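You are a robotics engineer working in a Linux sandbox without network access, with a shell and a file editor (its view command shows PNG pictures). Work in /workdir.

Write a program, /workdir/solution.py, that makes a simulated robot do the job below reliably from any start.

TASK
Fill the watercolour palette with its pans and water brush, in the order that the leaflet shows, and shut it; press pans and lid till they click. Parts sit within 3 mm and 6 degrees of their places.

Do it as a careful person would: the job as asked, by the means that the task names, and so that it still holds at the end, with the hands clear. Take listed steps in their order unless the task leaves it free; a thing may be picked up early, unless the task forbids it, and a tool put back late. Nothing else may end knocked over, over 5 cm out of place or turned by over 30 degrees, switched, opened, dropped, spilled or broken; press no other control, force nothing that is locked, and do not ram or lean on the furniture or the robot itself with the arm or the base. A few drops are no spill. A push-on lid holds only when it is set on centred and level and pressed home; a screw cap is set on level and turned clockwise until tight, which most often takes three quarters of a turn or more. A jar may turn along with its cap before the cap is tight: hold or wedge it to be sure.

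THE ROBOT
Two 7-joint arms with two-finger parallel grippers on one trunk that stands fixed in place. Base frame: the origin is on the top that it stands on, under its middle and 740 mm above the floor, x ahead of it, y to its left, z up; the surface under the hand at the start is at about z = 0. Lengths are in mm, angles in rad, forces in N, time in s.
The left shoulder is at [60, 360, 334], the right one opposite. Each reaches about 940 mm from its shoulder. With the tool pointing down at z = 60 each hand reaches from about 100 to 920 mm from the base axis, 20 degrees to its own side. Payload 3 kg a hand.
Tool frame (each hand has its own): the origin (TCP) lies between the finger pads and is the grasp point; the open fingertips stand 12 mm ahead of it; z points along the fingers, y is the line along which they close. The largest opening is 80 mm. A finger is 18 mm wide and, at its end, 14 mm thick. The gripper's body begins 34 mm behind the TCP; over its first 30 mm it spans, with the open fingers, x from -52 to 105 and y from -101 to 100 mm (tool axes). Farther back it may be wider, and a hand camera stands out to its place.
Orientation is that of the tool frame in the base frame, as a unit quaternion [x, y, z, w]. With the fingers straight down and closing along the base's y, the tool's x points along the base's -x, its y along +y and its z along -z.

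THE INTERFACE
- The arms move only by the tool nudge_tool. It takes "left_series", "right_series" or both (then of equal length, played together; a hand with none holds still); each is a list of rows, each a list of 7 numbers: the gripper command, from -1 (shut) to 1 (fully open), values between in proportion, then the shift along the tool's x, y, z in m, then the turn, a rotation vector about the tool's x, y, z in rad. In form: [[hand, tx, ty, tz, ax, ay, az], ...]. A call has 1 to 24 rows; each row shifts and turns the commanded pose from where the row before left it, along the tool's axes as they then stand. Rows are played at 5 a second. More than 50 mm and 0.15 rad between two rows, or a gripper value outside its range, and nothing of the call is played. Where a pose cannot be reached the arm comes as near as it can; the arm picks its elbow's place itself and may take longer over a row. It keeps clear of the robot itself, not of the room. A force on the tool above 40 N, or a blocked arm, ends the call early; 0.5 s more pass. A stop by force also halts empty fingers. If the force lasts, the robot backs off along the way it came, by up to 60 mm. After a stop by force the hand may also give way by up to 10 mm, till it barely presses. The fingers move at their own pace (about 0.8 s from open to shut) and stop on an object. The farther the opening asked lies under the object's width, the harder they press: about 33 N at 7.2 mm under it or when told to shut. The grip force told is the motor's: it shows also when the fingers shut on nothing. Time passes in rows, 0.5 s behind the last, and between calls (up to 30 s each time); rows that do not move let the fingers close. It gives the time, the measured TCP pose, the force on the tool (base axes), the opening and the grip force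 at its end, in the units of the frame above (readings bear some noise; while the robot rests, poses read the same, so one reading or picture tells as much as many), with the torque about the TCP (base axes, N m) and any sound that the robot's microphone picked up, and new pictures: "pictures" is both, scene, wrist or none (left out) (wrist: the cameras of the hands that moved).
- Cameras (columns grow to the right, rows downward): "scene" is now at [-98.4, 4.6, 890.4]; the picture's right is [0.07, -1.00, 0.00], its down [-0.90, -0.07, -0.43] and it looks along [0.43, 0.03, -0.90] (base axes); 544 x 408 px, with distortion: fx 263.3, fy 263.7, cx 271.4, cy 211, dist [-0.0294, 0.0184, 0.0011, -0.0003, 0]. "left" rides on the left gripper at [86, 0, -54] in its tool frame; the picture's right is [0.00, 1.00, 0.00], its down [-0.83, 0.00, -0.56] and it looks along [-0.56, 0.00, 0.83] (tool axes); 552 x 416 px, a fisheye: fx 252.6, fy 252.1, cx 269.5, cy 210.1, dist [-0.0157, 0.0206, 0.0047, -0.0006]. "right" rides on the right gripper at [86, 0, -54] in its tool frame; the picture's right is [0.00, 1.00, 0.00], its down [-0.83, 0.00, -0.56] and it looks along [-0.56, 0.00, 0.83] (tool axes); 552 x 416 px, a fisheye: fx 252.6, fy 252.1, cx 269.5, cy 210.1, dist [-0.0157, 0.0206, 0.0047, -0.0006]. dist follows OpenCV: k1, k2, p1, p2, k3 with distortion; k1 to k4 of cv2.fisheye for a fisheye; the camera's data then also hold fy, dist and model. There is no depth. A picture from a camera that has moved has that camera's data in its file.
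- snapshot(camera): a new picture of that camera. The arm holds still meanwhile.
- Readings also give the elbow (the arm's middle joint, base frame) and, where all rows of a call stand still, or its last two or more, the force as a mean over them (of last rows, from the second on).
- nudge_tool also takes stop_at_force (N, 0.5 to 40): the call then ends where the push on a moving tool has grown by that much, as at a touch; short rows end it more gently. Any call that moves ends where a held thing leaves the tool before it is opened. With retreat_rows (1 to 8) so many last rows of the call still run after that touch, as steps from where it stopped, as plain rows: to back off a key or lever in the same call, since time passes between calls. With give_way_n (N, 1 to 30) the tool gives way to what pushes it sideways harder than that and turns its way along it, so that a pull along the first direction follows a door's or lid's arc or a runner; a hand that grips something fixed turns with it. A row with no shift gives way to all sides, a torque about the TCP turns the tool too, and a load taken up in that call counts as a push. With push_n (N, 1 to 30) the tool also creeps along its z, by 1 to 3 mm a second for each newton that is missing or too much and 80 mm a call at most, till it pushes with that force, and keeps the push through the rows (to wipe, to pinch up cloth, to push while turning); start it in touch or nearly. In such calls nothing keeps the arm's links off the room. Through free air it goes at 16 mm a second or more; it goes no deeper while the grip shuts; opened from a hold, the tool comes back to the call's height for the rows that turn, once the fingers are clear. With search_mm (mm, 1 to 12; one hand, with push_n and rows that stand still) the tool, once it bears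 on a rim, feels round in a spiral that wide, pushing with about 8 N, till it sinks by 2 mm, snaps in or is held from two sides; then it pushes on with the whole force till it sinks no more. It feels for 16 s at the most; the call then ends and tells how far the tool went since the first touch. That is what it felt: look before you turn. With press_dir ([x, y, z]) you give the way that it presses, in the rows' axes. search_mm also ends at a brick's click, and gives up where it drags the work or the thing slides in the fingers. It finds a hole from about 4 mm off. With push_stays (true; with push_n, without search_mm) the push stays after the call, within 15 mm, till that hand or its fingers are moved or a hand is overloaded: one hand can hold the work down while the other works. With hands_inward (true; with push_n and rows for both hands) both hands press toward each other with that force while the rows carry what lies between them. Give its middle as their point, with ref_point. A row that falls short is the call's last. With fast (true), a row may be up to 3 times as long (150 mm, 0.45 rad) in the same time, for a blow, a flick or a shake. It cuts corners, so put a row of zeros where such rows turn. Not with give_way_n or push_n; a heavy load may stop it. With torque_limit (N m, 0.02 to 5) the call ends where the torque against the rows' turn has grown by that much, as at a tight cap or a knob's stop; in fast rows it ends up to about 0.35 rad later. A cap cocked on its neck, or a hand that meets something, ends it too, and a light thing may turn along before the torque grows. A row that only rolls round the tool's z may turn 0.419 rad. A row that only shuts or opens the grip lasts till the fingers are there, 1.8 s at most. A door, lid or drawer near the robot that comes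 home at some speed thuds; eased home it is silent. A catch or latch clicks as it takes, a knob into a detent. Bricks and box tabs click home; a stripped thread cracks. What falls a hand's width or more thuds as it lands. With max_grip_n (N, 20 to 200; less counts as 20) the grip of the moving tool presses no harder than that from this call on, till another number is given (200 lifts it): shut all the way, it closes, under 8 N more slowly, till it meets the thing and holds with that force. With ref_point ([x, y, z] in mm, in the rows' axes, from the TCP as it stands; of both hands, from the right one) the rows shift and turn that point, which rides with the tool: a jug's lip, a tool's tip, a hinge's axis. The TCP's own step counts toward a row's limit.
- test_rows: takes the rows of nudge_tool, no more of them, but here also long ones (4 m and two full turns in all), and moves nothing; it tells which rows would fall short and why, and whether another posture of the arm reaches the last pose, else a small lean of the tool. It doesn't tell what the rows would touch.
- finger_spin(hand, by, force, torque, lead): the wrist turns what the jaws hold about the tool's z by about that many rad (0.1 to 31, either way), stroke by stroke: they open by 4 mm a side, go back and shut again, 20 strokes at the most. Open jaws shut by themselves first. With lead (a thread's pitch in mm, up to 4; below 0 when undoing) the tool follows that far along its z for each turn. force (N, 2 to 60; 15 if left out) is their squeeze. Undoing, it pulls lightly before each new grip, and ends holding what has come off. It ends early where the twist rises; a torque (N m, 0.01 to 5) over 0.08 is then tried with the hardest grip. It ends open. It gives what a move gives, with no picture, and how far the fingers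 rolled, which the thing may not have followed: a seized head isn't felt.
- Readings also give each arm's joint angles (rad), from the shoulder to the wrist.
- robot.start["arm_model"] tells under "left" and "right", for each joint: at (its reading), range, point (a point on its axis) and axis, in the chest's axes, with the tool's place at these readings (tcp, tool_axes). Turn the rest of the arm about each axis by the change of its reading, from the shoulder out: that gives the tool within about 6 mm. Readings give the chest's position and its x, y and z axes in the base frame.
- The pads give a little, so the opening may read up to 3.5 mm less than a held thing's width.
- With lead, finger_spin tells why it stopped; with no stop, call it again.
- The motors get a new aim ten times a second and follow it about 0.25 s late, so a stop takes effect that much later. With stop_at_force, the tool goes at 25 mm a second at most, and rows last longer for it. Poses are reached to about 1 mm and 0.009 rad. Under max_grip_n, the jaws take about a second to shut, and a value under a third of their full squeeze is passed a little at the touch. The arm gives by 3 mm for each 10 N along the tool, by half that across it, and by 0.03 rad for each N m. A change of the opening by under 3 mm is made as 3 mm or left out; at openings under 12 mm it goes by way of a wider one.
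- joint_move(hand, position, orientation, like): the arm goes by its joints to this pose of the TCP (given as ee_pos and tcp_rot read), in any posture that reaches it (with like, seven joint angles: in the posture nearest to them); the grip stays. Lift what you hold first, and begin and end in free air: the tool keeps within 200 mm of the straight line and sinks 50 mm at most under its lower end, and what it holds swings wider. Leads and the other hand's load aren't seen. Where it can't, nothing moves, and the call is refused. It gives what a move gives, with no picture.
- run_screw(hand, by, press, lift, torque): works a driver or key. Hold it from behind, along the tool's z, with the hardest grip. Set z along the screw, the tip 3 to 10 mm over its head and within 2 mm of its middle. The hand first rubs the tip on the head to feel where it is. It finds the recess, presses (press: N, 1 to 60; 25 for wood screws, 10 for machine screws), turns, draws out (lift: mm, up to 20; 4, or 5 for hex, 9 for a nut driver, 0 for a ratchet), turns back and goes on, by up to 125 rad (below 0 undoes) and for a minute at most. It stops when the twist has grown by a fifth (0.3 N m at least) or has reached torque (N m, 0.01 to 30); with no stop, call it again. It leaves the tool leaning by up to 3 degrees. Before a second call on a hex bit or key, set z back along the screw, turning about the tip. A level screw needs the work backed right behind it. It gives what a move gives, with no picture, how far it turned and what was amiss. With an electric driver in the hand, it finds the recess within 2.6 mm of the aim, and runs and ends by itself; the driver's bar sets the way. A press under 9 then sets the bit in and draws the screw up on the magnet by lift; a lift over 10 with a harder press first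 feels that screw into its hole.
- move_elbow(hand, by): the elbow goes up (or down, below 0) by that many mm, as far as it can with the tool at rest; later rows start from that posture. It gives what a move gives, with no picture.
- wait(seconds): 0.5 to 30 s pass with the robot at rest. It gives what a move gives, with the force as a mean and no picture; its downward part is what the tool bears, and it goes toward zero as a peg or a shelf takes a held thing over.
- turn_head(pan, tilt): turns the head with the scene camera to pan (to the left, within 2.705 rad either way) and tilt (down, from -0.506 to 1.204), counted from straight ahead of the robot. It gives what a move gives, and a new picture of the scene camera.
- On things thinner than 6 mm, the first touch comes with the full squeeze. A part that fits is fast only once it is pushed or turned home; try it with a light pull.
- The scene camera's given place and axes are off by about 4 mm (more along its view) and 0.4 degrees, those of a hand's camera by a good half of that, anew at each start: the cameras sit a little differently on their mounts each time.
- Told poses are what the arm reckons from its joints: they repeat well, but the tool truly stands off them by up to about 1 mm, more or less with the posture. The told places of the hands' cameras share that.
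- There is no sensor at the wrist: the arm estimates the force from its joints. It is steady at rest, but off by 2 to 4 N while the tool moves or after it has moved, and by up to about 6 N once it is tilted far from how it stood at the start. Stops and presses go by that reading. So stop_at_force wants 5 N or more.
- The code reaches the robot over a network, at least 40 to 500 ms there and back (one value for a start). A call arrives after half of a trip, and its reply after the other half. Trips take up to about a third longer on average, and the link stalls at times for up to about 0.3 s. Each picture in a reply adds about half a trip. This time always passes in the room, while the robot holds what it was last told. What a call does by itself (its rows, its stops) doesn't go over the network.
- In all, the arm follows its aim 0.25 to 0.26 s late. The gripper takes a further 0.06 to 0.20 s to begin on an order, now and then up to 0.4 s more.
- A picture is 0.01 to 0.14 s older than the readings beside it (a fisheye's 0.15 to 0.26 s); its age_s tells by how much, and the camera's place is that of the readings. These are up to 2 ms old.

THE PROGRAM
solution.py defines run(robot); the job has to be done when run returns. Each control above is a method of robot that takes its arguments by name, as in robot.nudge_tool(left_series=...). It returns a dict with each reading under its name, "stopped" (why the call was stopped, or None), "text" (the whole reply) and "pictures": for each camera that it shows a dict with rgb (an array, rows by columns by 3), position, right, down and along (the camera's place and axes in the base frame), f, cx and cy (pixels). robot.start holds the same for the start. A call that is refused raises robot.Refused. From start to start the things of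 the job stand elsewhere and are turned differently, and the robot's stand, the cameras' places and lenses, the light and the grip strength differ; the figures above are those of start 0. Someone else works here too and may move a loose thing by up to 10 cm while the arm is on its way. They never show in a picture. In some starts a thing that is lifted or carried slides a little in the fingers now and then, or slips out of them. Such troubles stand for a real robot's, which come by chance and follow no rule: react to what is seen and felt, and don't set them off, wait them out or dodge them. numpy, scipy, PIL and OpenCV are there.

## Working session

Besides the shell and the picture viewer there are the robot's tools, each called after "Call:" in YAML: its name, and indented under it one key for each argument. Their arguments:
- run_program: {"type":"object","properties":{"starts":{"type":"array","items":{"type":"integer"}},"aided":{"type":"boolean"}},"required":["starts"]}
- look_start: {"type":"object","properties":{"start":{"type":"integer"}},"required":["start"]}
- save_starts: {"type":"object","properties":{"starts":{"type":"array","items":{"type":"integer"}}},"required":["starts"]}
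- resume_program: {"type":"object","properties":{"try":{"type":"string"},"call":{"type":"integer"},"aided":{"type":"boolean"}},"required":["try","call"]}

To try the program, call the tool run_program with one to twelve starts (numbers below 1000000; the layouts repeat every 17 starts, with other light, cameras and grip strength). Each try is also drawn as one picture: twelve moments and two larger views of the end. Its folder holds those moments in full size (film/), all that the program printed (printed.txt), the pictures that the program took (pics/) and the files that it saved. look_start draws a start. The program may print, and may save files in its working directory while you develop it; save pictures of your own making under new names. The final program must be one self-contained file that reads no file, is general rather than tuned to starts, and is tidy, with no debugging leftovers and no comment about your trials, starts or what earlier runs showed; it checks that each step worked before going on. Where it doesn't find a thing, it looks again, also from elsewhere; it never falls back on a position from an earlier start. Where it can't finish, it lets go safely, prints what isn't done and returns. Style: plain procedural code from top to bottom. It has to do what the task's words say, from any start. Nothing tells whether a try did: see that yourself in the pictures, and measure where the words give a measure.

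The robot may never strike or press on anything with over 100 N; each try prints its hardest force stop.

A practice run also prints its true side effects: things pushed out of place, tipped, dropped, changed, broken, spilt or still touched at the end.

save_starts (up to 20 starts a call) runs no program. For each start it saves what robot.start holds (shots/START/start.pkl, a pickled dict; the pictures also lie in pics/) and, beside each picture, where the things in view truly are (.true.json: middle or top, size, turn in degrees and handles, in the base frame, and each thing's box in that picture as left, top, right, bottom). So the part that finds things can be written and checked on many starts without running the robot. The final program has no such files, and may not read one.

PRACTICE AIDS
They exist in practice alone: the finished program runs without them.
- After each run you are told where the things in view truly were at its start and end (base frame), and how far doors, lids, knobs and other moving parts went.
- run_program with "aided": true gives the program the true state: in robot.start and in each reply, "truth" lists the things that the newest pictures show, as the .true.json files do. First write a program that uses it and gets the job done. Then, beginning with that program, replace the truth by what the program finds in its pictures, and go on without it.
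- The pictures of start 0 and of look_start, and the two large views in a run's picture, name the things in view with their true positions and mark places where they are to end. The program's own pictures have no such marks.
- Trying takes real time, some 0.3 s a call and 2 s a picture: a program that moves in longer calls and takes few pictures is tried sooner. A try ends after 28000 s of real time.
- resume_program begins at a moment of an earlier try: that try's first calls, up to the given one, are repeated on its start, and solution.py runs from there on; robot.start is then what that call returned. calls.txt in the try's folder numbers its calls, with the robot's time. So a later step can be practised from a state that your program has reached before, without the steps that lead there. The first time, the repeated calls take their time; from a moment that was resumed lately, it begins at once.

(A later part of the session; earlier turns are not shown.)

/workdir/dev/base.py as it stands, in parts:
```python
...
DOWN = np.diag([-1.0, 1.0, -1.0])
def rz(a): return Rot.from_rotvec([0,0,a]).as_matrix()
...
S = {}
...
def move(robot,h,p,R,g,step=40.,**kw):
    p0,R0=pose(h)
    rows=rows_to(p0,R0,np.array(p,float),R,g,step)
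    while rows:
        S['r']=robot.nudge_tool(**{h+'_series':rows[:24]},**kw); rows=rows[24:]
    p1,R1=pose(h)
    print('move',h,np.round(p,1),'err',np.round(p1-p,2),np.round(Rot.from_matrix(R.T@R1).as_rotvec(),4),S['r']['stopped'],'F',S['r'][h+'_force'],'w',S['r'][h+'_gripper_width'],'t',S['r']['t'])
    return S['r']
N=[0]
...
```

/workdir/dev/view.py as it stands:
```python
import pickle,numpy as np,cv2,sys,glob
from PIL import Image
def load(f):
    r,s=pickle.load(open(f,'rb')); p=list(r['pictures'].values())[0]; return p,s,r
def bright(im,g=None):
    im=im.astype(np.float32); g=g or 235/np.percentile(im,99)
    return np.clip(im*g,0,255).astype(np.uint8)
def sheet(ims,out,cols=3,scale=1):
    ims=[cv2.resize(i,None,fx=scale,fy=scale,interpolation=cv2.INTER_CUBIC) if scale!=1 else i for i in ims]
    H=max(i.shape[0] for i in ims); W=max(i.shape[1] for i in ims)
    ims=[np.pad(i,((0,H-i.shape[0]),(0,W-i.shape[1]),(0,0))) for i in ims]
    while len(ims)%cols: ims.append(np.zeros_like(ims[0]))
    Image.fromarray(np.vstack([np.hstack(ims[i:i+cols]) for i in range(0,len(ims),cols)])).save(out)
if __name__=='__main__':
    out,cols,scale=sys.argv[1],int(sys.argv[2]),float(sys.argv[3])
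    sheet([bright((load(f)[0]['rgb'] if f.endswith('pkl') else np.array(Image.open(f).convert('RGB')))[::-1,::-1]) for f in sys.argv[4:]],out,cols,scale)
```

View /tmp/a.png

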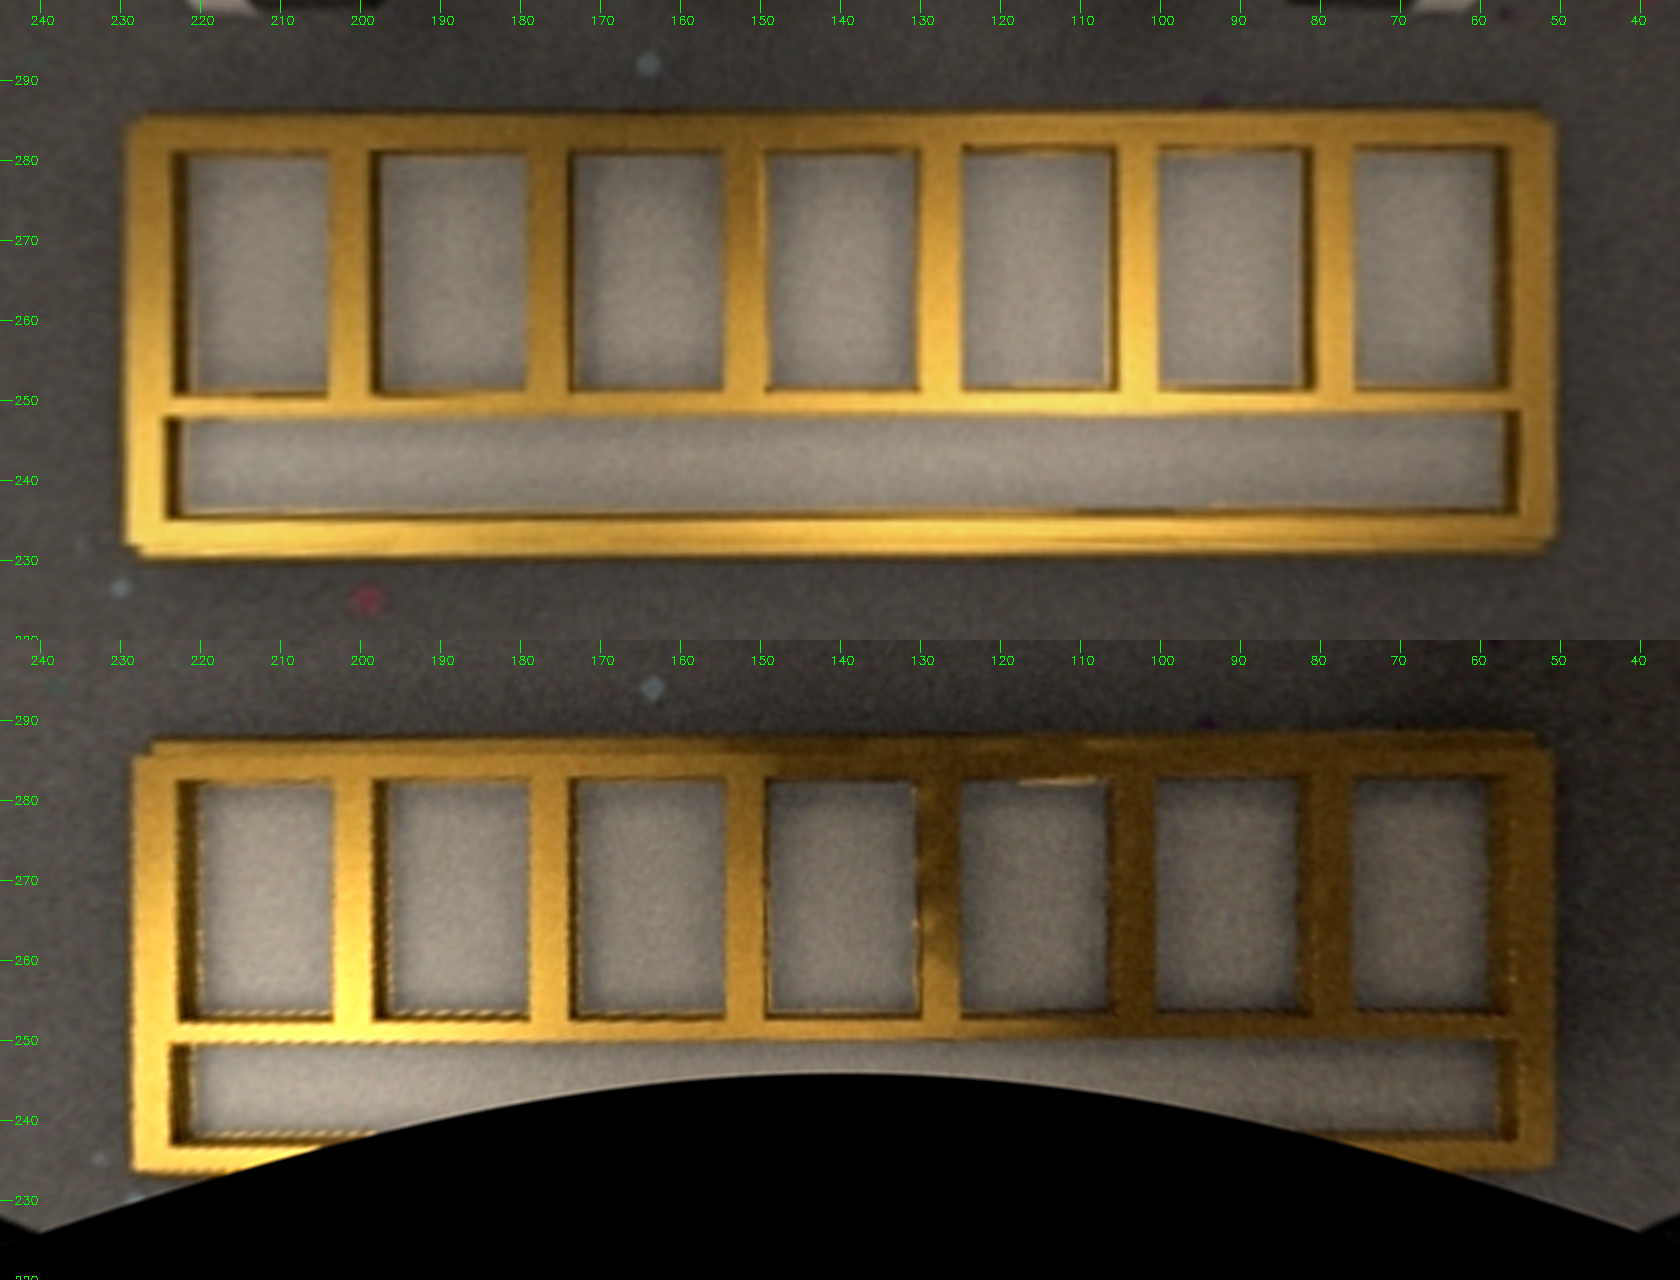

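View /tmp/b.png

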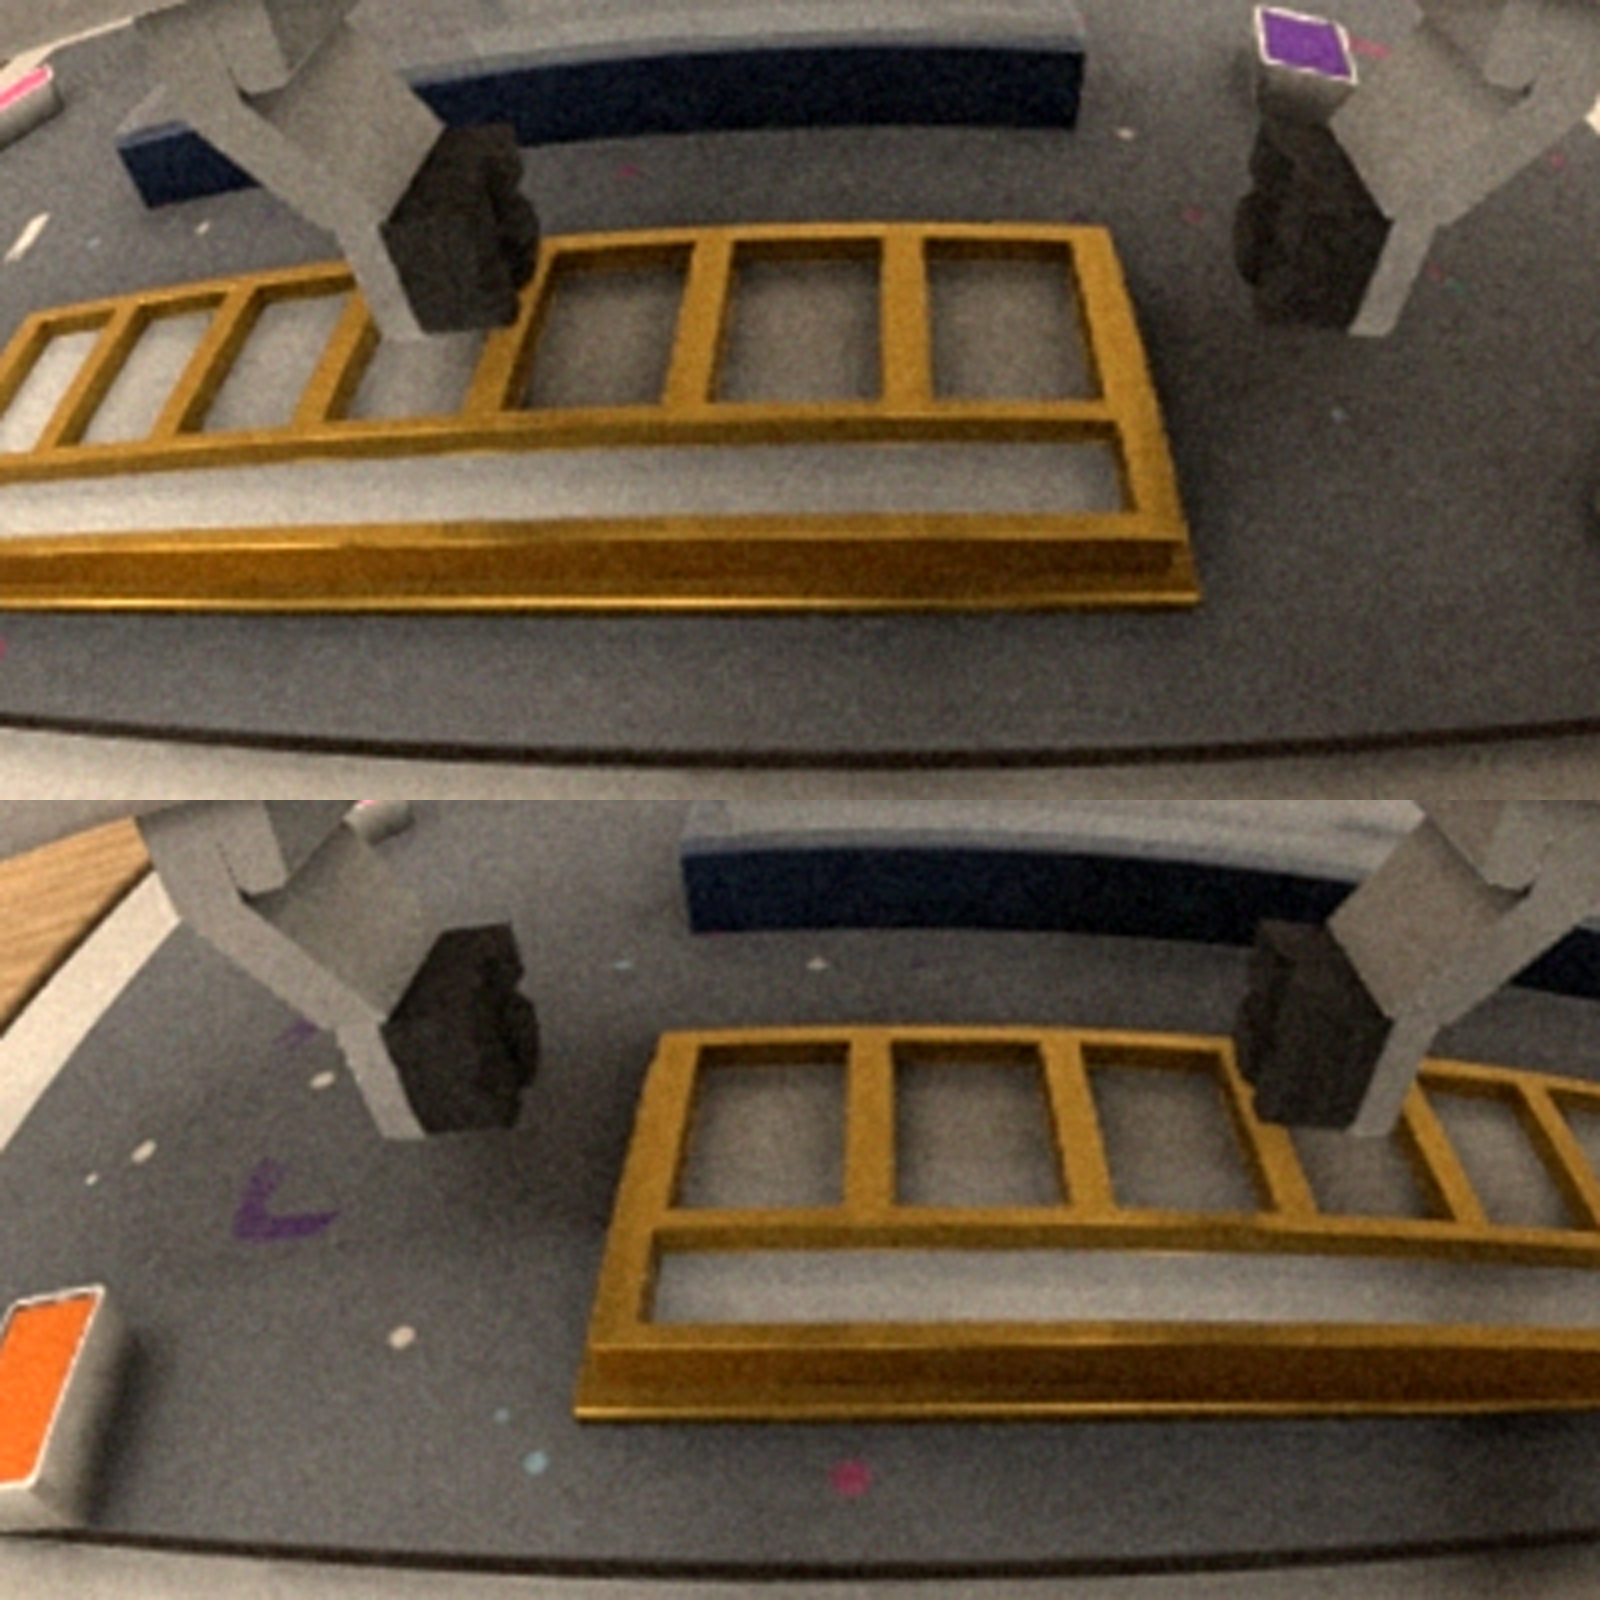

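```bash
cd /workdir; cat > dev/kin.py <<'E'
import numpy as np
from scipy.spatial.transform import Rotation as Rot
def rod(a,t):
    K=np.array([[0,-a[2],a[1]],[a[2],0,-a[0]],[-a[1],a[0],0]])
    return np.eye(3)+np.sin(t)*K+(1-np.cos(t))*K@K
def fk(m,q):
    R=np.eye(3); t=np.array([0,0,334.]); pts=[]; axs=[]
    for i in range(7):
        a=np.array(m['axis'][i]); a=a/np.linalg.norm(a); p=np.array(m['point'][i])
        pts.append(R@p+t); axs.append(R@a)
        Ri=rod(a,q[i]-m['at'][i]); t=t+R@(p-Ri@p); R=R@Ri
    return R@np.array(m['tcp'])+t,R@np.array(m['tool_axes']).T,np.array(pts),np.array(axs)
def ik(m,p,R,q,it=80):
    q=np.array(q,float); lo,hi=np.array(m['range']).T
    for _ in range(it):
        c,C,pts,axs=fk(m,q)
        e=np.r_[(p-c)/300,Rot.from_matrix(R@C.T).as_rotvec()]
        if np.linalg.norm(e)<1e-4: break
        J=np.vstack([np.cross(axs,c-pts).T/300,axs.T])
        free=np.ones(7)
        for k in range(2):
            Jf=J*free; dq=Jf.T@np.linalg.solve(Jf@Jf.T+1e-3*np.eye(6),e)
            free=free*~(((q>=hi-1e-6)&(dq>0))|((q<=lo+1e-6)&(dq<0)))
        dq*=min(1,0.3/np.abs(dq).max()); q=np.clip(q+dq,lo,hi)
    return q,np.linalg.norm(e)
E
python3 - <<'E'
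import sys,pickle; sys.path.insert(0,'/workdir/dev')
from kin import *; from base import DOWN,rz
s=pickle.load(open('/workdir/shots/0/start.pkl','rb'))
rng=np.random.default_rng(0)
for h,p in [('left',[267,390,25]),('left',[267,315,25]),('left',[267,465,25]),('left',[203,523,20]),('left',[267,215,25]),('right',[267,365,25]),('right',[267,415,25]),('right',[267,465,25])]:
  m=s['arm_model'][h]; lo,hi=np.array(m['range']).T
  for yaw in (np.pi/2,-np.pi/2,0):
    best=None
    for k in range(25):
        q0=np.array(m['at']) if k==0 else rng.uniform(lo,hi)
        q,e=ik(m,np.array(p),rz(yaw)@DOWN,q0,60)
        if e<2e-3:
            mg=np.minimum(q-lo,hi-q).min()
            if k==0: print('   direct',np.round(q,2),round(mg,2))
            if best is None or mg>best[0]: best=(mg,q)
    print(h,p,round(yaw,2),None if best is None else (round(best[0],2),np.round(best[1],2),np.round(fk(m,best[1])[2][[3,4]])))
E
```

```text
   direct [-1.49 -0.67  2.04  3.02  1.89  0.62  0.26] 0.02
left [267, 390, 25] 1.57 (np.float64(0.19), array([-0.41,  0.28, -0.06,  2.85, -2.26, -0.02, -2.92]), array([[211., 431., 615.],
       [287., 476., 232.]]))
   direct [ 1.16 -0.72 -2.02  3.03 -1.9   0.68 -0.58] 0.01
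left [267, 390, 25] -1.57 (np.float64(0.2), array([-0.36,  0.29, -0.09,  2.83, -2.32, -0.03,  0.31]), array([[215., 426., 614.],
       [294., 474., 232.]]))
   direct [-1.45 -0.71  2.02  3.03  1.89  0.67 -1.29] 0.01
left [267, 390, 25] 0 (np.float64(0.06), array([-1.95, -0.37,  2.33,  2.98,  1.9 ,  0.28, -1.5 ]), array([[177., 227., 608.],
       [261., 302., 232.]]))
   direct [-1.1  -0.72  2.02  3.02  1.89  0.68  0.65] 0.02
left [267, 315, 25] 1.57 (np.float64(0.27), array([ 0.3 ,  0.31,  0.13,  2.77,  2.56, -0.07, -0.57]), array([[224., 299., 610.],
       [314., 241., 232.]]))
   direct [ 1.62 -0.62 -2.06  3.01 -1.88  0.57 -0.17] 0.03
left [267, 315, 25] -1.57 (np.float64(0.17), array([ 0.57,  0.27, -0.  ,  2.87,  2.15,  0.  , -3.15]), array([[199., 271., 616.],
       [268., 227., 232.]]))
   direct [-1.14 -0.67  2.04  3.01  1.88  0.62 -0.95] 0.02
left [267, 315, 25] 0 (np.float64(0.15), array([-0.25,  0.27,  0.09,  2.89, -2.09,  0.03,  1.92]), array([[219., 394., 617.],
       [297., 398., 232.]]))
   direct [-2.26 -0.41  2.28  2.94  1.79  0.31 -0.17] 0.1
left [267, 465, 25] 1.57 (np.float64(0.15), array([ 0.05,  0.27, -0.14,  2.88,  1.88,  0.04, -0.39]), array([[224., 363., 617.],
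       [300., 384., 232.]]))
   direct [ 1.36 -0.39 -2.31  2.94 -1.79  0.29 -0.76] 0.1
left [267, 465, 25] -1.57 (np.float64(0.1), array([-2.32, -0.38,  2.33,  2.93,  1.79,  0.28, -3.32]), array([[220., 276., 606.],
       [283., 378., 232.]]))
   direct [-1.06  0.36  0.84  3.03  1.1  -0.3  -1.34] 0.0
left [267, 465, 25] 0 (np.float64(0.11), array([-2.47, -0.34,  2.46,  2.92,  1.8 ,  0.22, -1.79]), array([[222., 299., 611.],
       [286., 379., 232.]]))
   direct [-2.47 -0.51  2.19  2.97  1.88  0.43 -0.56] 0.07
left [203, 523, 20] 1.57 (np.float64(0.07), array([-2.51, -0.49,  2.22,  2.96,  1.89,  0.4 , -0.57]), array([[253., 300., 590.],
       [251., 449., 227.]]))
   direct [ 0.7  -0.55 -2.15  2.98 -1.88  0.48 -1.17] 0.06
left [203, 523, 20] -1.57 (np.float64(0.24), array([-1.06,  0.32, -0.08,  2.8 , -2.33, -0.04, -0.38]), array([[141., 517., 609.],
       [171., 605., 227.]]))
   direct [ 0.87 -0.45 -2.26  2.96 -1.89  0.36  0.46] 0.08
left [203, 523, 20] 0 (np.float64(0.24), array([-0.77,  0.34,  0.11,  2.74,  2.62, -0.07, -3.29]), array([[197., 481., 605.],
       [290., 536., 227.]]))
   direct [-0.57 -1.21  1.97  2.95  1.9   1.14  1.19] 0.08
left [267, 215, 25] 1.57 (np.float64(0.12), array([-0.88, -0.68,  2.04,  2.92,  1.76,  0.61,  1.05]), array([[-29., 138., 556.],
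       [191., 171., 232.]]))
   direct [-0.79 -0.8   2.    2.92  1.78  0.73 -2.06] 0.11
left [267, 215, 25] -1.57 (np.float64(0.14), array([ 1.92,  0.42, -0.86,  2.9 ,  1.7 ,  0.32, -2.17]), array([[ 57., 170., 600.],
       [194., 165., 232.]]))
   direct [-0.62 -1.1   1.97  2.95  1.86  1.04 -0.41] 0.09
left [267, 215, 25] 0 (np.float64(0.09), array([-0.62, -1.1 ,  1.97,  2.95,  1.86,  1.04, -0.41]), array([[-137.,  126.,  449.],
       [ 186.,  180.,  232.]]))
   direct [ 1.06  1.11  0.34  1.17 -0.39  0.92 -0.1 ] 0.62
right [267, 365, 25] 1.57 (np.float64(0.64), array([ 1.43,  1.09, -0.21,  1.18,  0.24,  0.9 , -0.39]), array([[120., -48., 409.],
       [234., 283., 232.]]))
right [267, 365, 25] -1.57 (np.float64(0.43), array([ 1.03,  1.13,  0.4 ,  1.17, -0.46,  0.93, -3.22]), array([[197., -71., 402.],
       [260., 277., 232.]]))
   direct [ 1.17  1.08  0.18  1.18 -0.2   0.89  1.38] 0.64
right [267, 365, 25] 0 (np.float64(0.64), array([ 1.17,  1.08,  0.18,  1.18, -0.2 ,  0.89,  1.38]), array([[169., -62., 410.],
       [251., 279., 232.]]))
right [267, 415, 25] 1.57 None
right [267, 415, 25] -1.57 None
right [267, 415, 25] 0 None
right [267, 465, 25] 1.57 None
right [267, 465, 25] -1.57 None
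right [267, 465, 25] 0 None/workdir/dev/kin.py:24: RuntimeWarning: divide by zero encountered in scalar divide
  dq*=min(1,0.3/np.abs(dq).max()); q=np.clip(q+dq,lo,hi)
```

```bash
cd /workdir; cat dev/base.py > solution.py; cat >> solution.py <<'E'
def show(r,h='right'):
    print('   ',r[h+'_ee_pos'],r[h+'_tcp_rot'],'F',r[h+'_force'],'T',r[h+'_torque'],'w',r[h+'_gripper_width'],r[h+'_grasp_force'],r['stopped'],[l for l in r['text'].split('\n') if not l.startswith(('left','right_','chest','head','t:','right joints','truth'))])
def G(w): return w/40-1
def pans(robot):
    r=robot.snapshot(camera='right'); 
    print([(t['name'][-7:],t['centre'],t['yaw'],t['tilt']) for t in r['truth'] if 'watercolour' in t['name']])
    pickle.dump((dict(r),S['r']),open(f'snap_{N[0]:02d}.pkl','wb')); N[0]+=1
def run(robot):
    S['r']=robot.start
    h='right'
    R=rz(np.radians(-105+180))@DOWN
    move(robot,h,[355,-3,150],R,G(45))
    move(robot,h,[355,-3,50],R,G(45))
    for i in range(2):
        S['r']=robot.nudge_tool(right_series=[[G(45),0,0,0,0,0,0]]); show(S['r'])
    for i in range(4): move(robot,h,[355,-3,50],R,G(45))
    for i in range(6):
        S['r']=robot.nudge_tool(right_series=[[G(45),0.0002,0,0,0,0,0]]); show(S['r'])
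    pans(robot)
    move(robot,h,[355,-3,24],R,G(45))
    move(robot,h,[355,-3,24],R,G(45))
    pans(robot)
    S['r']=robot.nudge_tool(right_series=[[-1,0,0,0,0,0,0]]); show(S['r'])
    pans(robot)
    move(robot,h,[355,-3,70],R,-1)
    pans(robot)
    R=rz(np.pi/2)@DOWN
    move(robot,h,[268,115,70],R,-1)
    move(robot,h,[268,115,40],R,-1)
    move(robot,h,[268,115,40],R,-1)
    pans(robot)
    for z in np.arange(38,22,-1.0):
        show(move(robot,h,[268,115,z],R,-1))
        if z in (35,32,29): pans(robot)
        if S['r'][h+'_force'][2]>25: break
    pans(robot)
    S['r']=robot.nudge_tool(right_series=[[G(40),0,0,0,0,0,0]]); show(S['r'])
    move(robot,h,[268,115,60],R,G(40))
    pans(robot)
E
```

```text
(no output)
```

Call:
run_program:
  starts: [0]
  aided: true

```text
start 0: the program ran to its end; ended at 39 s after 46 calls; force stops 0; side effects: none; picture: runs/003_start0/film.png
truly, at the start (base frame, mm): water brush middle [436.0, 140.0, 24.0], turned -180.0 degrees; watercolour pan middle [235.0, -87.0, 12.0], turned 156.0 degrees; watercolour pan middle [228.0, 308.0, 12.0], turned 96.0 degrees; watercolour pan middle [244.0, -33.0, 12.0], turned -159.0 degrees; watercolour pan middle [396.0, 329.0, 12.0], turned -135.0 degrees; watercolour pan middle [355.0, -3.0, 12.0], turned -105.0 degrees; watercolour pan middle [446.0, 296.0, 12.0], turned 103.0 degrees; watercolour pan middle [436.0, 247.0, 12.0], turned -98.0 degrees; palette lid middle [360.0, 140.0, 16.0], turned -90.0 degrees; pocket palette leaflet middle [613.0, 56.0, 133.0], turned -91.0 degrees; small board middle [340.0, 140.0, 12.0], turned -90.0 degrees; watercolour palette middle [260.0, 140.0, 11.0], turned -90.0 degrees; yellow t-shirt middle [310.0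, -298.0, 18.0], its own corners (two of the hem, then the upper outer ends) [[355.0, -234.0, 1.0], [324.0, -174.0, 2.0], [250.0, -244.0, 44.0], [391.0, -228.0, 16.0]], the middle of its top edge [318.0, -383.0, 34.0], 29% lying open
truly, at the end (base frame, mm): water brush middle [436.0, 140.0, 24.0], turned 180.0 degrees; watercolour pan middle [235.0, -87.0, 12.0], turned 156.0 degrees; watercolour pan middle [228.0, 308.0, 12.0], turned 96.0 degrees; watercolour pan middle [244.0, -33.0, 12.0], turned -159.0 degrees; watercolour pan middle [396.0, 329.0, 12.0], turned -135.0 degrees; watercolour pan middle [268.0, 115.0, 18.0], turned -90.0 degrees; watercolour pan middle [446.0, 296.0, 12.0], turned 103.0 degrees; watercolour pan middle [436.0, 247.0, 12.0], turned -98.0 degrees; palette lid middle [360.0, 140.0, 16.0], turned -90.0 degrees; watercolour palette middle [260.0, 140.0, 11.0], turned -90.0 degrees; small board middle [340.0, 140.0, 12.0], turned -90.0 degrees; pocket palette leaflet middle [613.0, 56.0, 133.0], turned -91.0 degrees; yellow t-shirt middle [310.0, -298.0, 18.0], its own corners (two of the hem, then the upper outer ends) [[355.0, -234.0, 1.0], [324.0, -174.0, 2.0], [250.0, -244.0, 44.0], [391.0, -228.0, 16.0]], the middle of its top edge [318.0, -383.0, 34.0], 29% lying open
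] w 29.1 32.8 None []
move right [268. 115.  30.] err [0.1 0.2 1.2] [ 0.0042 -0.0042 -0.    ] None F [-1.0, -0.2, 4.0] w 29.1 t 31.7
    [268.1, 115.2, 31.2] [0.707, -0.707, 0.0, -0.003] F [-1.0, -0.2, 4.0] T [-0.03, -0.1, 0.03] w 29.1 33.2 None []
move right [268. 115.  29.] err [0.2 0.2 2. ] [ 0.0014 -0.0014  0.0014] None F [-1.6, -1.2, 8.6] w 29.1 t 32.6
    [268.2, 115.2, 31.0] [-0.707, 0.708, 0.0, 0.001] F [-1.6, -1.2, 8.6] T [-0.04, -0.1, 0.04] w 29.1 32.9 None []
[('our pan', [235.0, -87.0, 12.0], 156.0, 0), ('our pan', [228.0, 308.0, 12.0], 96.0, 0), ('our pan', [244.0, -33.0, 12.0], -159.0, 0), ('our pan', [396.0, 329.0, 12.0], -135.0, 0), ('our pan', [268.0, 115.0, 19.0], -90.0, 1), ('our pan', [446.0, 296.0, 12.0], 103.0, 0), ('our pan', [436.0, 247.0, 12.0], -98.0, 0), ('palette', [260.0, 140.0, 11.0], -90.0, 0)]
move right [268. 115.  28.] err [0.4 0.4 2.8] [-0.0014  0.0042  0.0028] None F [-0.6, -4.2, 15.7] w 29.1 t 33.7
    [268.4, 115.4, 30.8] [-0.706, 0.708, -0.001, -0.002] F [-0.6, -4.2, 15.7] T [0.07, 0.01, -0.02] w 29.1 32.7 None []
move right [268. 115.  27.] err [ 0.2 -0.2  2.8] [-0.0042  0.0042  0.0028] None F [-2.0, -8.6, 23.5] w 29.1 t 34.6
    [268.2, 114.8, 29.8] [-0.706, 0.708, 0.0, -0.003] F [-2.0, -8.6, 23.5] T [0.03, 0.2, 0.16] w 29.1 33.2 None ['heard: snap']
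move right [268. 115.  26.] err [ 0.2 -0.1  3.7] [-0.     -0.0028 -0.    ] None F [-3.2, -11.3, 34.6] w 29.1 t 35.5
    [268.2, 114.9, 29.7] [-0.707, 0.707, 0.001, 0.001] F [-3.2, -11.3, 34.6] T [-0.25, 0.26, -0.01] w 29.1 33.0 None []
[('our pan', [235.0, -87.0, 12.0], 156.0, 0), ('our pan', [228.0, 308.0, 12.0], 96.0, 0), ('our pan', [244.0, -33.0, 12.0], -159.0, 0), ('our pan', [396.0, 329.0, 12.0], -135.0, 0), ('our pan', [268.0, 115.0, 18.0], -90.0, 1), ('our pan', [446.0, 296.0, 12.0], 103.0, 0), ('our pan', [436.0, 247.0, 12.0], -98.0, 0), ('palette', [260.0, 140.0, 11.0], -90.0, 0)]
    [267.8, 114.8, 29.4] [-0.706, 0.708, 0.003, 0.002] F [-0.4, 1.0, 2.1] T [0.02, -0.07, 0.02] w 40.0 0.0 None []
move right [268 115  60] err [ -0.3  -0.1 -12.2] [ 0.      0.0028 -0.0071] None F [-0.4, 0.5, 0.2] w 40.0 t 38.3
[('our pan', [235.0, -87.0, 12.0], 156.0, 0), ('our pan', [228.0, 308.0, 12.0], 96.0, 0), ('our pan', [244.0, -33.0, 12.0], -159.0, 0), ('our pan', [396.0, 329.0, 12.0], -135.0, 0), ('our pan', [268.0, 115.0, 18.0], -90.0, 0), ('our pan', [446.0, 296.0, 12.0], 103.0, 0), ('our pan', [436.0, 247.0, 12.0], -98.0, 0), ('palette', [260.0, 140.0, 11.0], -90.0, 0)]
```

```bash
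cd /workdir/runs/003_start0; grep -v "^\[(" printed.txt | cut -c1-200; python3 ../../dev/view.py /tmp/a.png 3 1.1 snap_0[0-8]*
```

```text
move right [355  -3 150] err [ 0.   0.  -0.1] [ 0.0037 -0.0048 -0.0052] None F [-1.0, 0.0, 0.5] w 45.0 t 2.6
move right [355  -3  50] err [-0.3 -0.8  0.1] [-0.0024  0.0032  0.0064] None F [0.0, 0.2, 0.7] w 45.0 t 3.9
    [354.6, -4.0, 50.2] [-0.605, 0.796, 0.001, -0.002] F [0.2, 0.2, 1.1] T [0.17, -0.16, -0.01] w 45.0 0.0 None []
    [354.6, -4.0, 50.2] [-0.605, 0.796, 0.001, -0.002] F [0.2, 0.2, 1.2] T [0.17, -0.17, 0.0] w 45.0 0.1 None []
move right [355  -3  50] err [-0.4  0.2  0.3] [-0.004   0.002  -0.0008] None F [0.5, 1.0, 1.2] w 45.0 t 6.5
move right [355  -3  50] err [0.1 0.3 0.1] [ 0.0028 -0.0004 -0.0008] None F [-0.2, 0.1, 0.2] w 45.0 t 7.4
move right [355  -3  50] err [0.3 0.2 0.2] [ 0.0044  0.0008 -0.0008] None F [-0.3, 0.1, 0.2] w 45.0 t 8.3
move right [355  -3  50] err [-0.3 -0.4 -0.5] [-0.004   0.002  -0.0008] None F [-0.4, 1.2, 1.3] w 45.0 t 9.2
    [354.5, -3.4, 49.5] [-0.609, 0.793, 0.001, -0.002] F [-0.2, 1.0, 1.1] T [-0.01, -0.11, -0.01] w 45.0 0.0 None []
    [354.5, -3.4, 49.5] [-0.609, 0.793, 0.001, -0.002] F [-0.2, 1.1, 1.1] T [0.0, -0.1, -0.01] w 45.0 0.0 None []
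    [354.5, -3.4, 49.5] [-0.609, 0.793, 0.001, -0.002] F [-0.2, 1.0, 1.0] T [0.01, -0.1, -0.01] w 45.0 0.0 None []
    [354.7, -4.5, 49.5] [-0.609, 0.793, 0.001, -0.002] F [-0.6, 1.1, -0.5] T [-0.05, -0.13, 0.02] w 45.0 0.1 None []
    [354.7, -4.4, 49.5] [-0.609, 0.793, 0.001, -0.002] F [-0.6, 1.1, -0.5] T [-0.05, -0.14, 0.02] w 45.0 0.0 None []
    [354.7, -4.4, 49.5] [-0.609, 0.793, 0.001, -0.002] F [-0.7, 1.1, -0.5] T [-0.05, -0.15, 0.02] w 45.0 0.0 None []
move right [355  -3  24] err [-0.4 -0.1  0.2] [ 0.0056 -0.0007 -0.0008] None F [-1.4, -0.4, 0.7] w 45.0 t 15.6
move right [355  -3  24] err [ 0.6 -0.4 -0.1] [-0.004   0.002  -0.0008] None F [-0.3, 1.3, 1.6] w 45.0 t 16.5
    [355.5, -3.3, 24.0] [-0.609, 0.793, 0.001, -0.002] F [-0.2, 1.3, 2.1] T [0.05, -0.15, -0.01] w 29.1 32.6 None []
move right [355  -3  70] err [-0.1 -0.1  0. ] [-0.0016 -0.0012 -0.0008] None F [0.1, 0.2, 0.1] w 29.1 t 19.2
move right [268 115  70] err [ 0.3  0.2 -0.5] [0.0014 0.0014 0.0028] None F [-0.9, 0.0, 0.6] w 29.1 t 21.0
move right [268 115  40] err [0.3 0.6 0.5] [ 0.0028 -0.      0.0028] None F [-0.2, 0.1, 0.8] w 29.1 t 21.9
move right [268 115  40] err [-0.2 -0.6  0.2] [ 0.0014  0.0014 -0.0057] None F [-0.5, -0.2, 1.1] w 29.1 t 22.7
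move right [268. 115.  38.] err [-0.1 -0.3 -0.7] [-0.0057 -0.0028 -0.    ] None F [-1.2, -1.3, 0.5] w 29.1 t 23.9
    [267.9, 114.7, 37.3] [0.707, -0.707, -0.003, 0.001] F [-1.2, -1.3, 0.5] T [0.27, -0.21, 0.09] w 29.1 32.8 None []
move right [268. 115.  37.] err [0.1 0.  0.7] [ 0.0057 -0.0057 -0.    ] None F [-0.6, -0.5, 0.2] w 29.1 t 24.8
    [268.1, 115.0, 37.7] [-0.707, 0.707, 0.0, 0.004] F [-0.6, -0.5, 0.2] T [0.06, -0.1, 0.04] w 29.1 33.1 None []
move right [268. 115.  36.] err [ 0.   0.3 -0.6] [-0.0057  0.0057 -0.    ] None F [-1.0, -0.2, 0.2] w 29.1 t 25.7
    [268.0, 115.3, 35.4] [0.707, -0.707, 0.0, 0.004] F [-1.0, -0.2, 0.2] T [-0.03, -0.15, -0.02] w 29.1 33.6 None []
move right [268. 115.  35.] err [0.  0.2 0.5] [ 0.0028 -0.0028 -0.    ] None F [-1.6, -0.4, 0.7] w 29.1 t 26.6
    [268.0, 115.2, 35.5] [-0.707, 0.707, 0.0, 0.002] F [-1.6, -0.4, 0.7] T [0.08, -0.18, 0.06] w 29.1 32.7 None []
move right [268. 115.  34.] err [ 0.   0.2 -0.2] [ 0.0014 -0.0014 -0.    ] None F [-0.3, -0.3, 2.3] w 29.1 t 27.7
    [268.0, 115.2, 33.8] [-0.707, 0.707, 0.0, 0.001] F [-0.3, -0.3, 2.3] T [0.16, -0.07, 0.14] w 29.1 33.2 None []
move right [268. 115.  33.] err [ 0.   0.1 -0.3] [ 0.0014 -0.0014 -0.    ] None F [0.1, 1.4, 0.9] w 29.1 t 28.6
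    [268.0, 115.1, 32.7] [-0.707, 0.707, 0.0, 0.001] F [0.1, 1.4, 0.9] T [0.03, 0.02, 0.11] w 29.1 32.8 None []
move right [268. 115.  32.] err [-0.1 -0.4 -0.4] [-0.0028  0.0028 -0.    ] None F [0.1, 1.8, 1.8] w 29.1 t 29.4
    [267.9, 114.6, 31.6] [0.707, -0.707, 0.0, 0.002] F [0.1, 1.8, 1.8] T [-0.07, -0.06, 0.08] w 29.1 32.8 None []
move right [268. 115.  31.] err [-0.1 -0.4  0.7] [-0.0028  0.0028 -0.    ] None F [0.1, 1.8, 1.8] w 29.1 t 30.6
    [267.9, 114.6, 31.7] [0.707, -0.707, 0.0, 0.002] F [0.1, 1.8, 1.8] T [-0.1, -0.06, 0.08] w 29.1 32.8 None []
move right [268. 115.  30.] err [0.1 0.2 1.2] [ 0.0042 -0.0042 -0.    ] None F [-1.0, -0.2, 4.0] w 29.1 t 31.7
    [268.1, 115.2, 31.2] [0.707, -0.707, 0.0, -0.003] F [-1.0, -0.2, 4.0] T [-0.03, -0.1, 0.03] w 29.1 33.2 None []
move right [268. 115.  29.] err [0.2 0.2 2. ] [ 0.0014 -0.0014  0.0014] None F [-1.6, -1.2, 8.6] w 29.1 t 32.6
    [268.2, 115.2, 31.0] [-0.707, 0.708, 0.0, 0.001] F [-1.6, -1.2, 8.6] T [-0.04, -0.1, 0.04] w 29.1 32.9 None []
move right [268. 115.  28.] err [0.4 0.4 2.8] [-0.0014  0.0042  0.0028] None F [-0.6, -4.2, 15.7] w 29.1 t 33.7
    [268.4, 115.4, 30.8] [-0.706, 0.708, -0.001, -0.002] F [-0.6, -4.2, 15.7] T [0.07, 0.01, -0.02] w 29.1 32.7 None []
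move right [268. 115.  27.] err [ 0.2 -0.2  2.8] [-0.0042  0.0042  0.0028] None F [-2.0, -8.6, 23.5] w 29.1 t 34.6
    [268.2, 114.8, 29.8] [-0.706, 0.708, 0.0, -0.003] F [-2.0, -8.6, 23.5] T [0.03, 0.2, 0.16] w 29.1 33.2 None ['heard: snap']
move right [268. 115.  26.] err [ 0.2 -0.1  3.7] [-0.     -0.0028 -0.    ] None F [-3.2, -11.3, 34.6] w 29.1 t 35.5
    [268.2, 114.9, 29.7] [-0.707, 0.707, 0.001, 0.001] F [-3.2, -11.3, 34.6] T [-0.25, 0.26, -0.01] w 29.1 33.0 None []
    [267.8, 114.8, 29.4] [-0.706, 0.708, 0.003, 0.002] F [-0.4, 1.0, 2.1] T [0.02, -0.07, 0.02] w 40.0 0.0 None []
move right [268 115  60] err [ -0.3  -0.1 -12.2] [ 0.      0.0028 -0.0071] None F [-0.4, 0.5, 0.2] w 40.0 t 38.3
```

View /tmp/a.png

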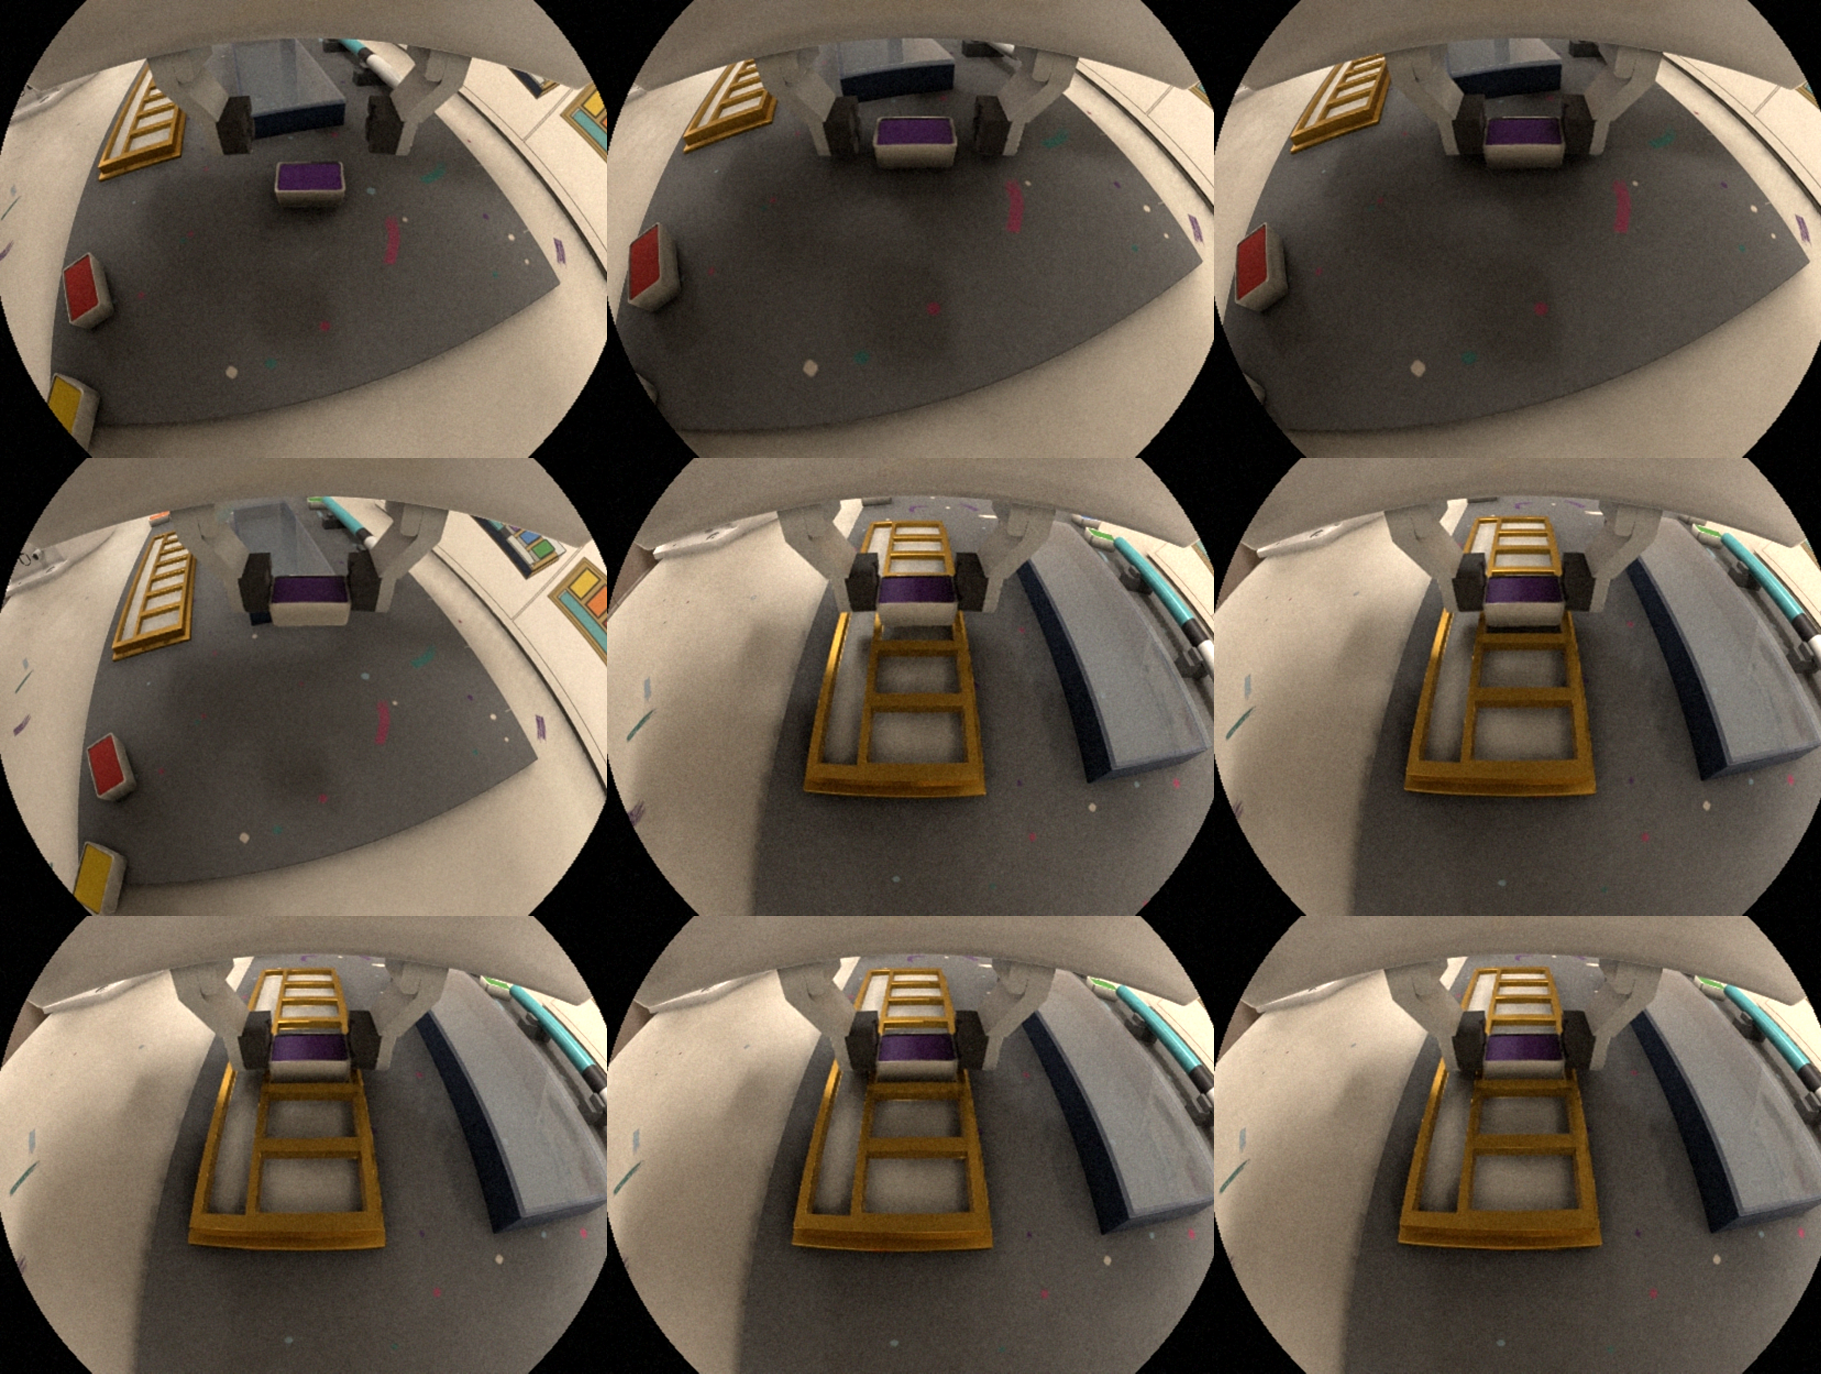

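```bash
cd /workdir; cat > dev/base.py <<'E'
import numpy as np, cv2, pickle, time
from scipy.spatial.transform import Rotation as Rot

DOWN = np.diag([-1.0, 1.0, -1.0])
def rz(a): return Rot.from_rotvec([0,0,a]).as_matrix()
def ry(a): return Rot.from_rotvec([0,a,0]).as_matrix()
def rx(a): return Rot.from_rotvec([a,0,0]).as_matrix()
S = {}
def G(w): return max(-1,w/40-1)
def pose(h):
    return np.array(S['r'][h+'_ee_pos']), Rot.from_quat(S['r'][h+'_tcp_rot']).as_matrix()
def init(robot):
    S['r']=robot.start
    for h in ('left','right'): S[h]=pose(h)
def rows_to(p0,R0,p1,R1,g,step=40.,ang=0.14,n=None):
    rv = Rot.from_matrix(R0.T@R1).as_rotvec()
    n = n or max(1,int(np.ceil(max(np.linalg.norm(p1-p0)/step,np.linalg.norm(rv)/ang))))
    rows=[]; R=R0
    for i in range(n):
        rows.append([g,*(R.T@(p1-p0)/n/1000),*(rv/n)])
        R=R@Rot.from_rotvec(rv/n).as_matrix()
    return [[float(x) for x in r] for r in rows]
def extra(r): return [l for l in r['text'].split('\n') if not l.startswith(('left_','right_','chest','head','t:','right joints','left joints','truth'))]
def move(robot,h,p,R,g,step=40.,n=None,**kw):
    p0,R0=S[h]; p=np.array(p,float)
    rows=rows_to(p0,R0,p,R,g,step,n=n)
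    while rows:
        S['r']=robot.nudge_tool(**{h+'_series':rows[:24]},**kw); rows=rows[24:]
        if S['r']['stopped']: break
    p1,R1=pose(h)
    S[h]=(p,R) if not S['r']['stopped'] else (p1,R1)
    r=S['r']
    print('move',h,np.round(p,1),'err',np.round(p1-p,1),np.round(Rot.from_matrix(R1@R.T).as_rotvec(),3),r['stopped'],'F',r[h+'_force'],'w',r[h+'_gripper_width'],'t',r['t'],r[h+'_joint angles'] if S.get('q') else '',extra(r))
    return S['r']
N=[0]
def snap(robot,h,tag=''):
    r=robot.snapshot(camera=h)
    pickle.dump((dict(r),S['r']),open(f'snap_{N[0]:02d}_{tag}.pkl','wb')); N[0]+=1
    return r
def truth(r,names):
    print('   truth',[(t['name'][-7:],t['centre'],t['yaw'],t['tilt']) for t in r['truth'] if any(n in t['name'] for n in names)])
E
cat dev/base.py > solution.py; cat >> solution.py <<'E'
def run(robot):
    init(robot)
    if robot.start['head pan, tilt'][0]>0.3: return left(robot)
    h='right'
    R=rz(np.radians(-105+180))@DOWN
    move(robot,h,[355,-3,150],R,G(45))
    move(robot,h,[355,-3,24],R,G(45))
    move(robot,h,[355,-3,24],R,-1)
    move(robot,h,[355,-3,70],R,-1)
    R=rz(np.pi/2)@DOWN
    move(robot,h,[268,115,70],R,-1)
    for d in [(0,0),(0.7,0),(-0.7,0),(0,0.7),(0,-0.7),(1.4,0),(-1.4,0),(0,1.4),(0,-1.4),(2.2,0),(0,2.2)]:
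        c=np.array([268,115])+d
        move(robot,h,[*c,37],R,-1)
        move(robot,h,[*c,30],R,-1,step=2)
    truth(snap(robot,h),['r palette'])
    for d in [(2,0),(0,2),(-2,-2)]:
        c=np.array([268,115])+d
        move(robot,h,[*c,38],R,-1)
        move(robot,h,[*c,35],R,-1)
        move(robot,h,[*c,35],R,-1,push_n=8,search_mm=4,n=2)
        S[h]=pose(h)
        truth(snap(robot,h),['watercolour'])
    move(robot,h,[268,115,40],R,-1)
    move(robot,h,[268,115,32],R,-1)
    for dx in (1,2,4,6):
        move(robot,h,[268-dx,115,32],R,-1)
    truth(snap(robot,h),['r palette'])
def left(robot):
    S['q']=1
    h='left'
    for yaw in (np.pi/2,-np.pi/2):
        move(robot,h,[360,430,200],DOWN,G(45))
        R=rz(yaw)@DOWN
        move(robot,h,[360,430,100],R,G(45))
        for y in (465,440,415,390,365,340,315):
            move(robot,h,[268,y,70],R,G(45))
            move(robot,h,[268,y,35],R,G(45))
            move(robot,h,[268,y,70],R,G(45))
    move(robot,h,[360,430,200],DOWN,G(45))
    move(robot,h,[300,550,200],DOWN,G(45))
    move(robot,h,[203,552,60],DOWN,G(45))
    move(robot,h,[203,500,45],DOWN,G(45))
    move(robot,h,[208,433,45],DOWN,G(45))
    move(robot,h,[360,430,200],DOWN,G(45))
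E
```

```text
(no output)
```

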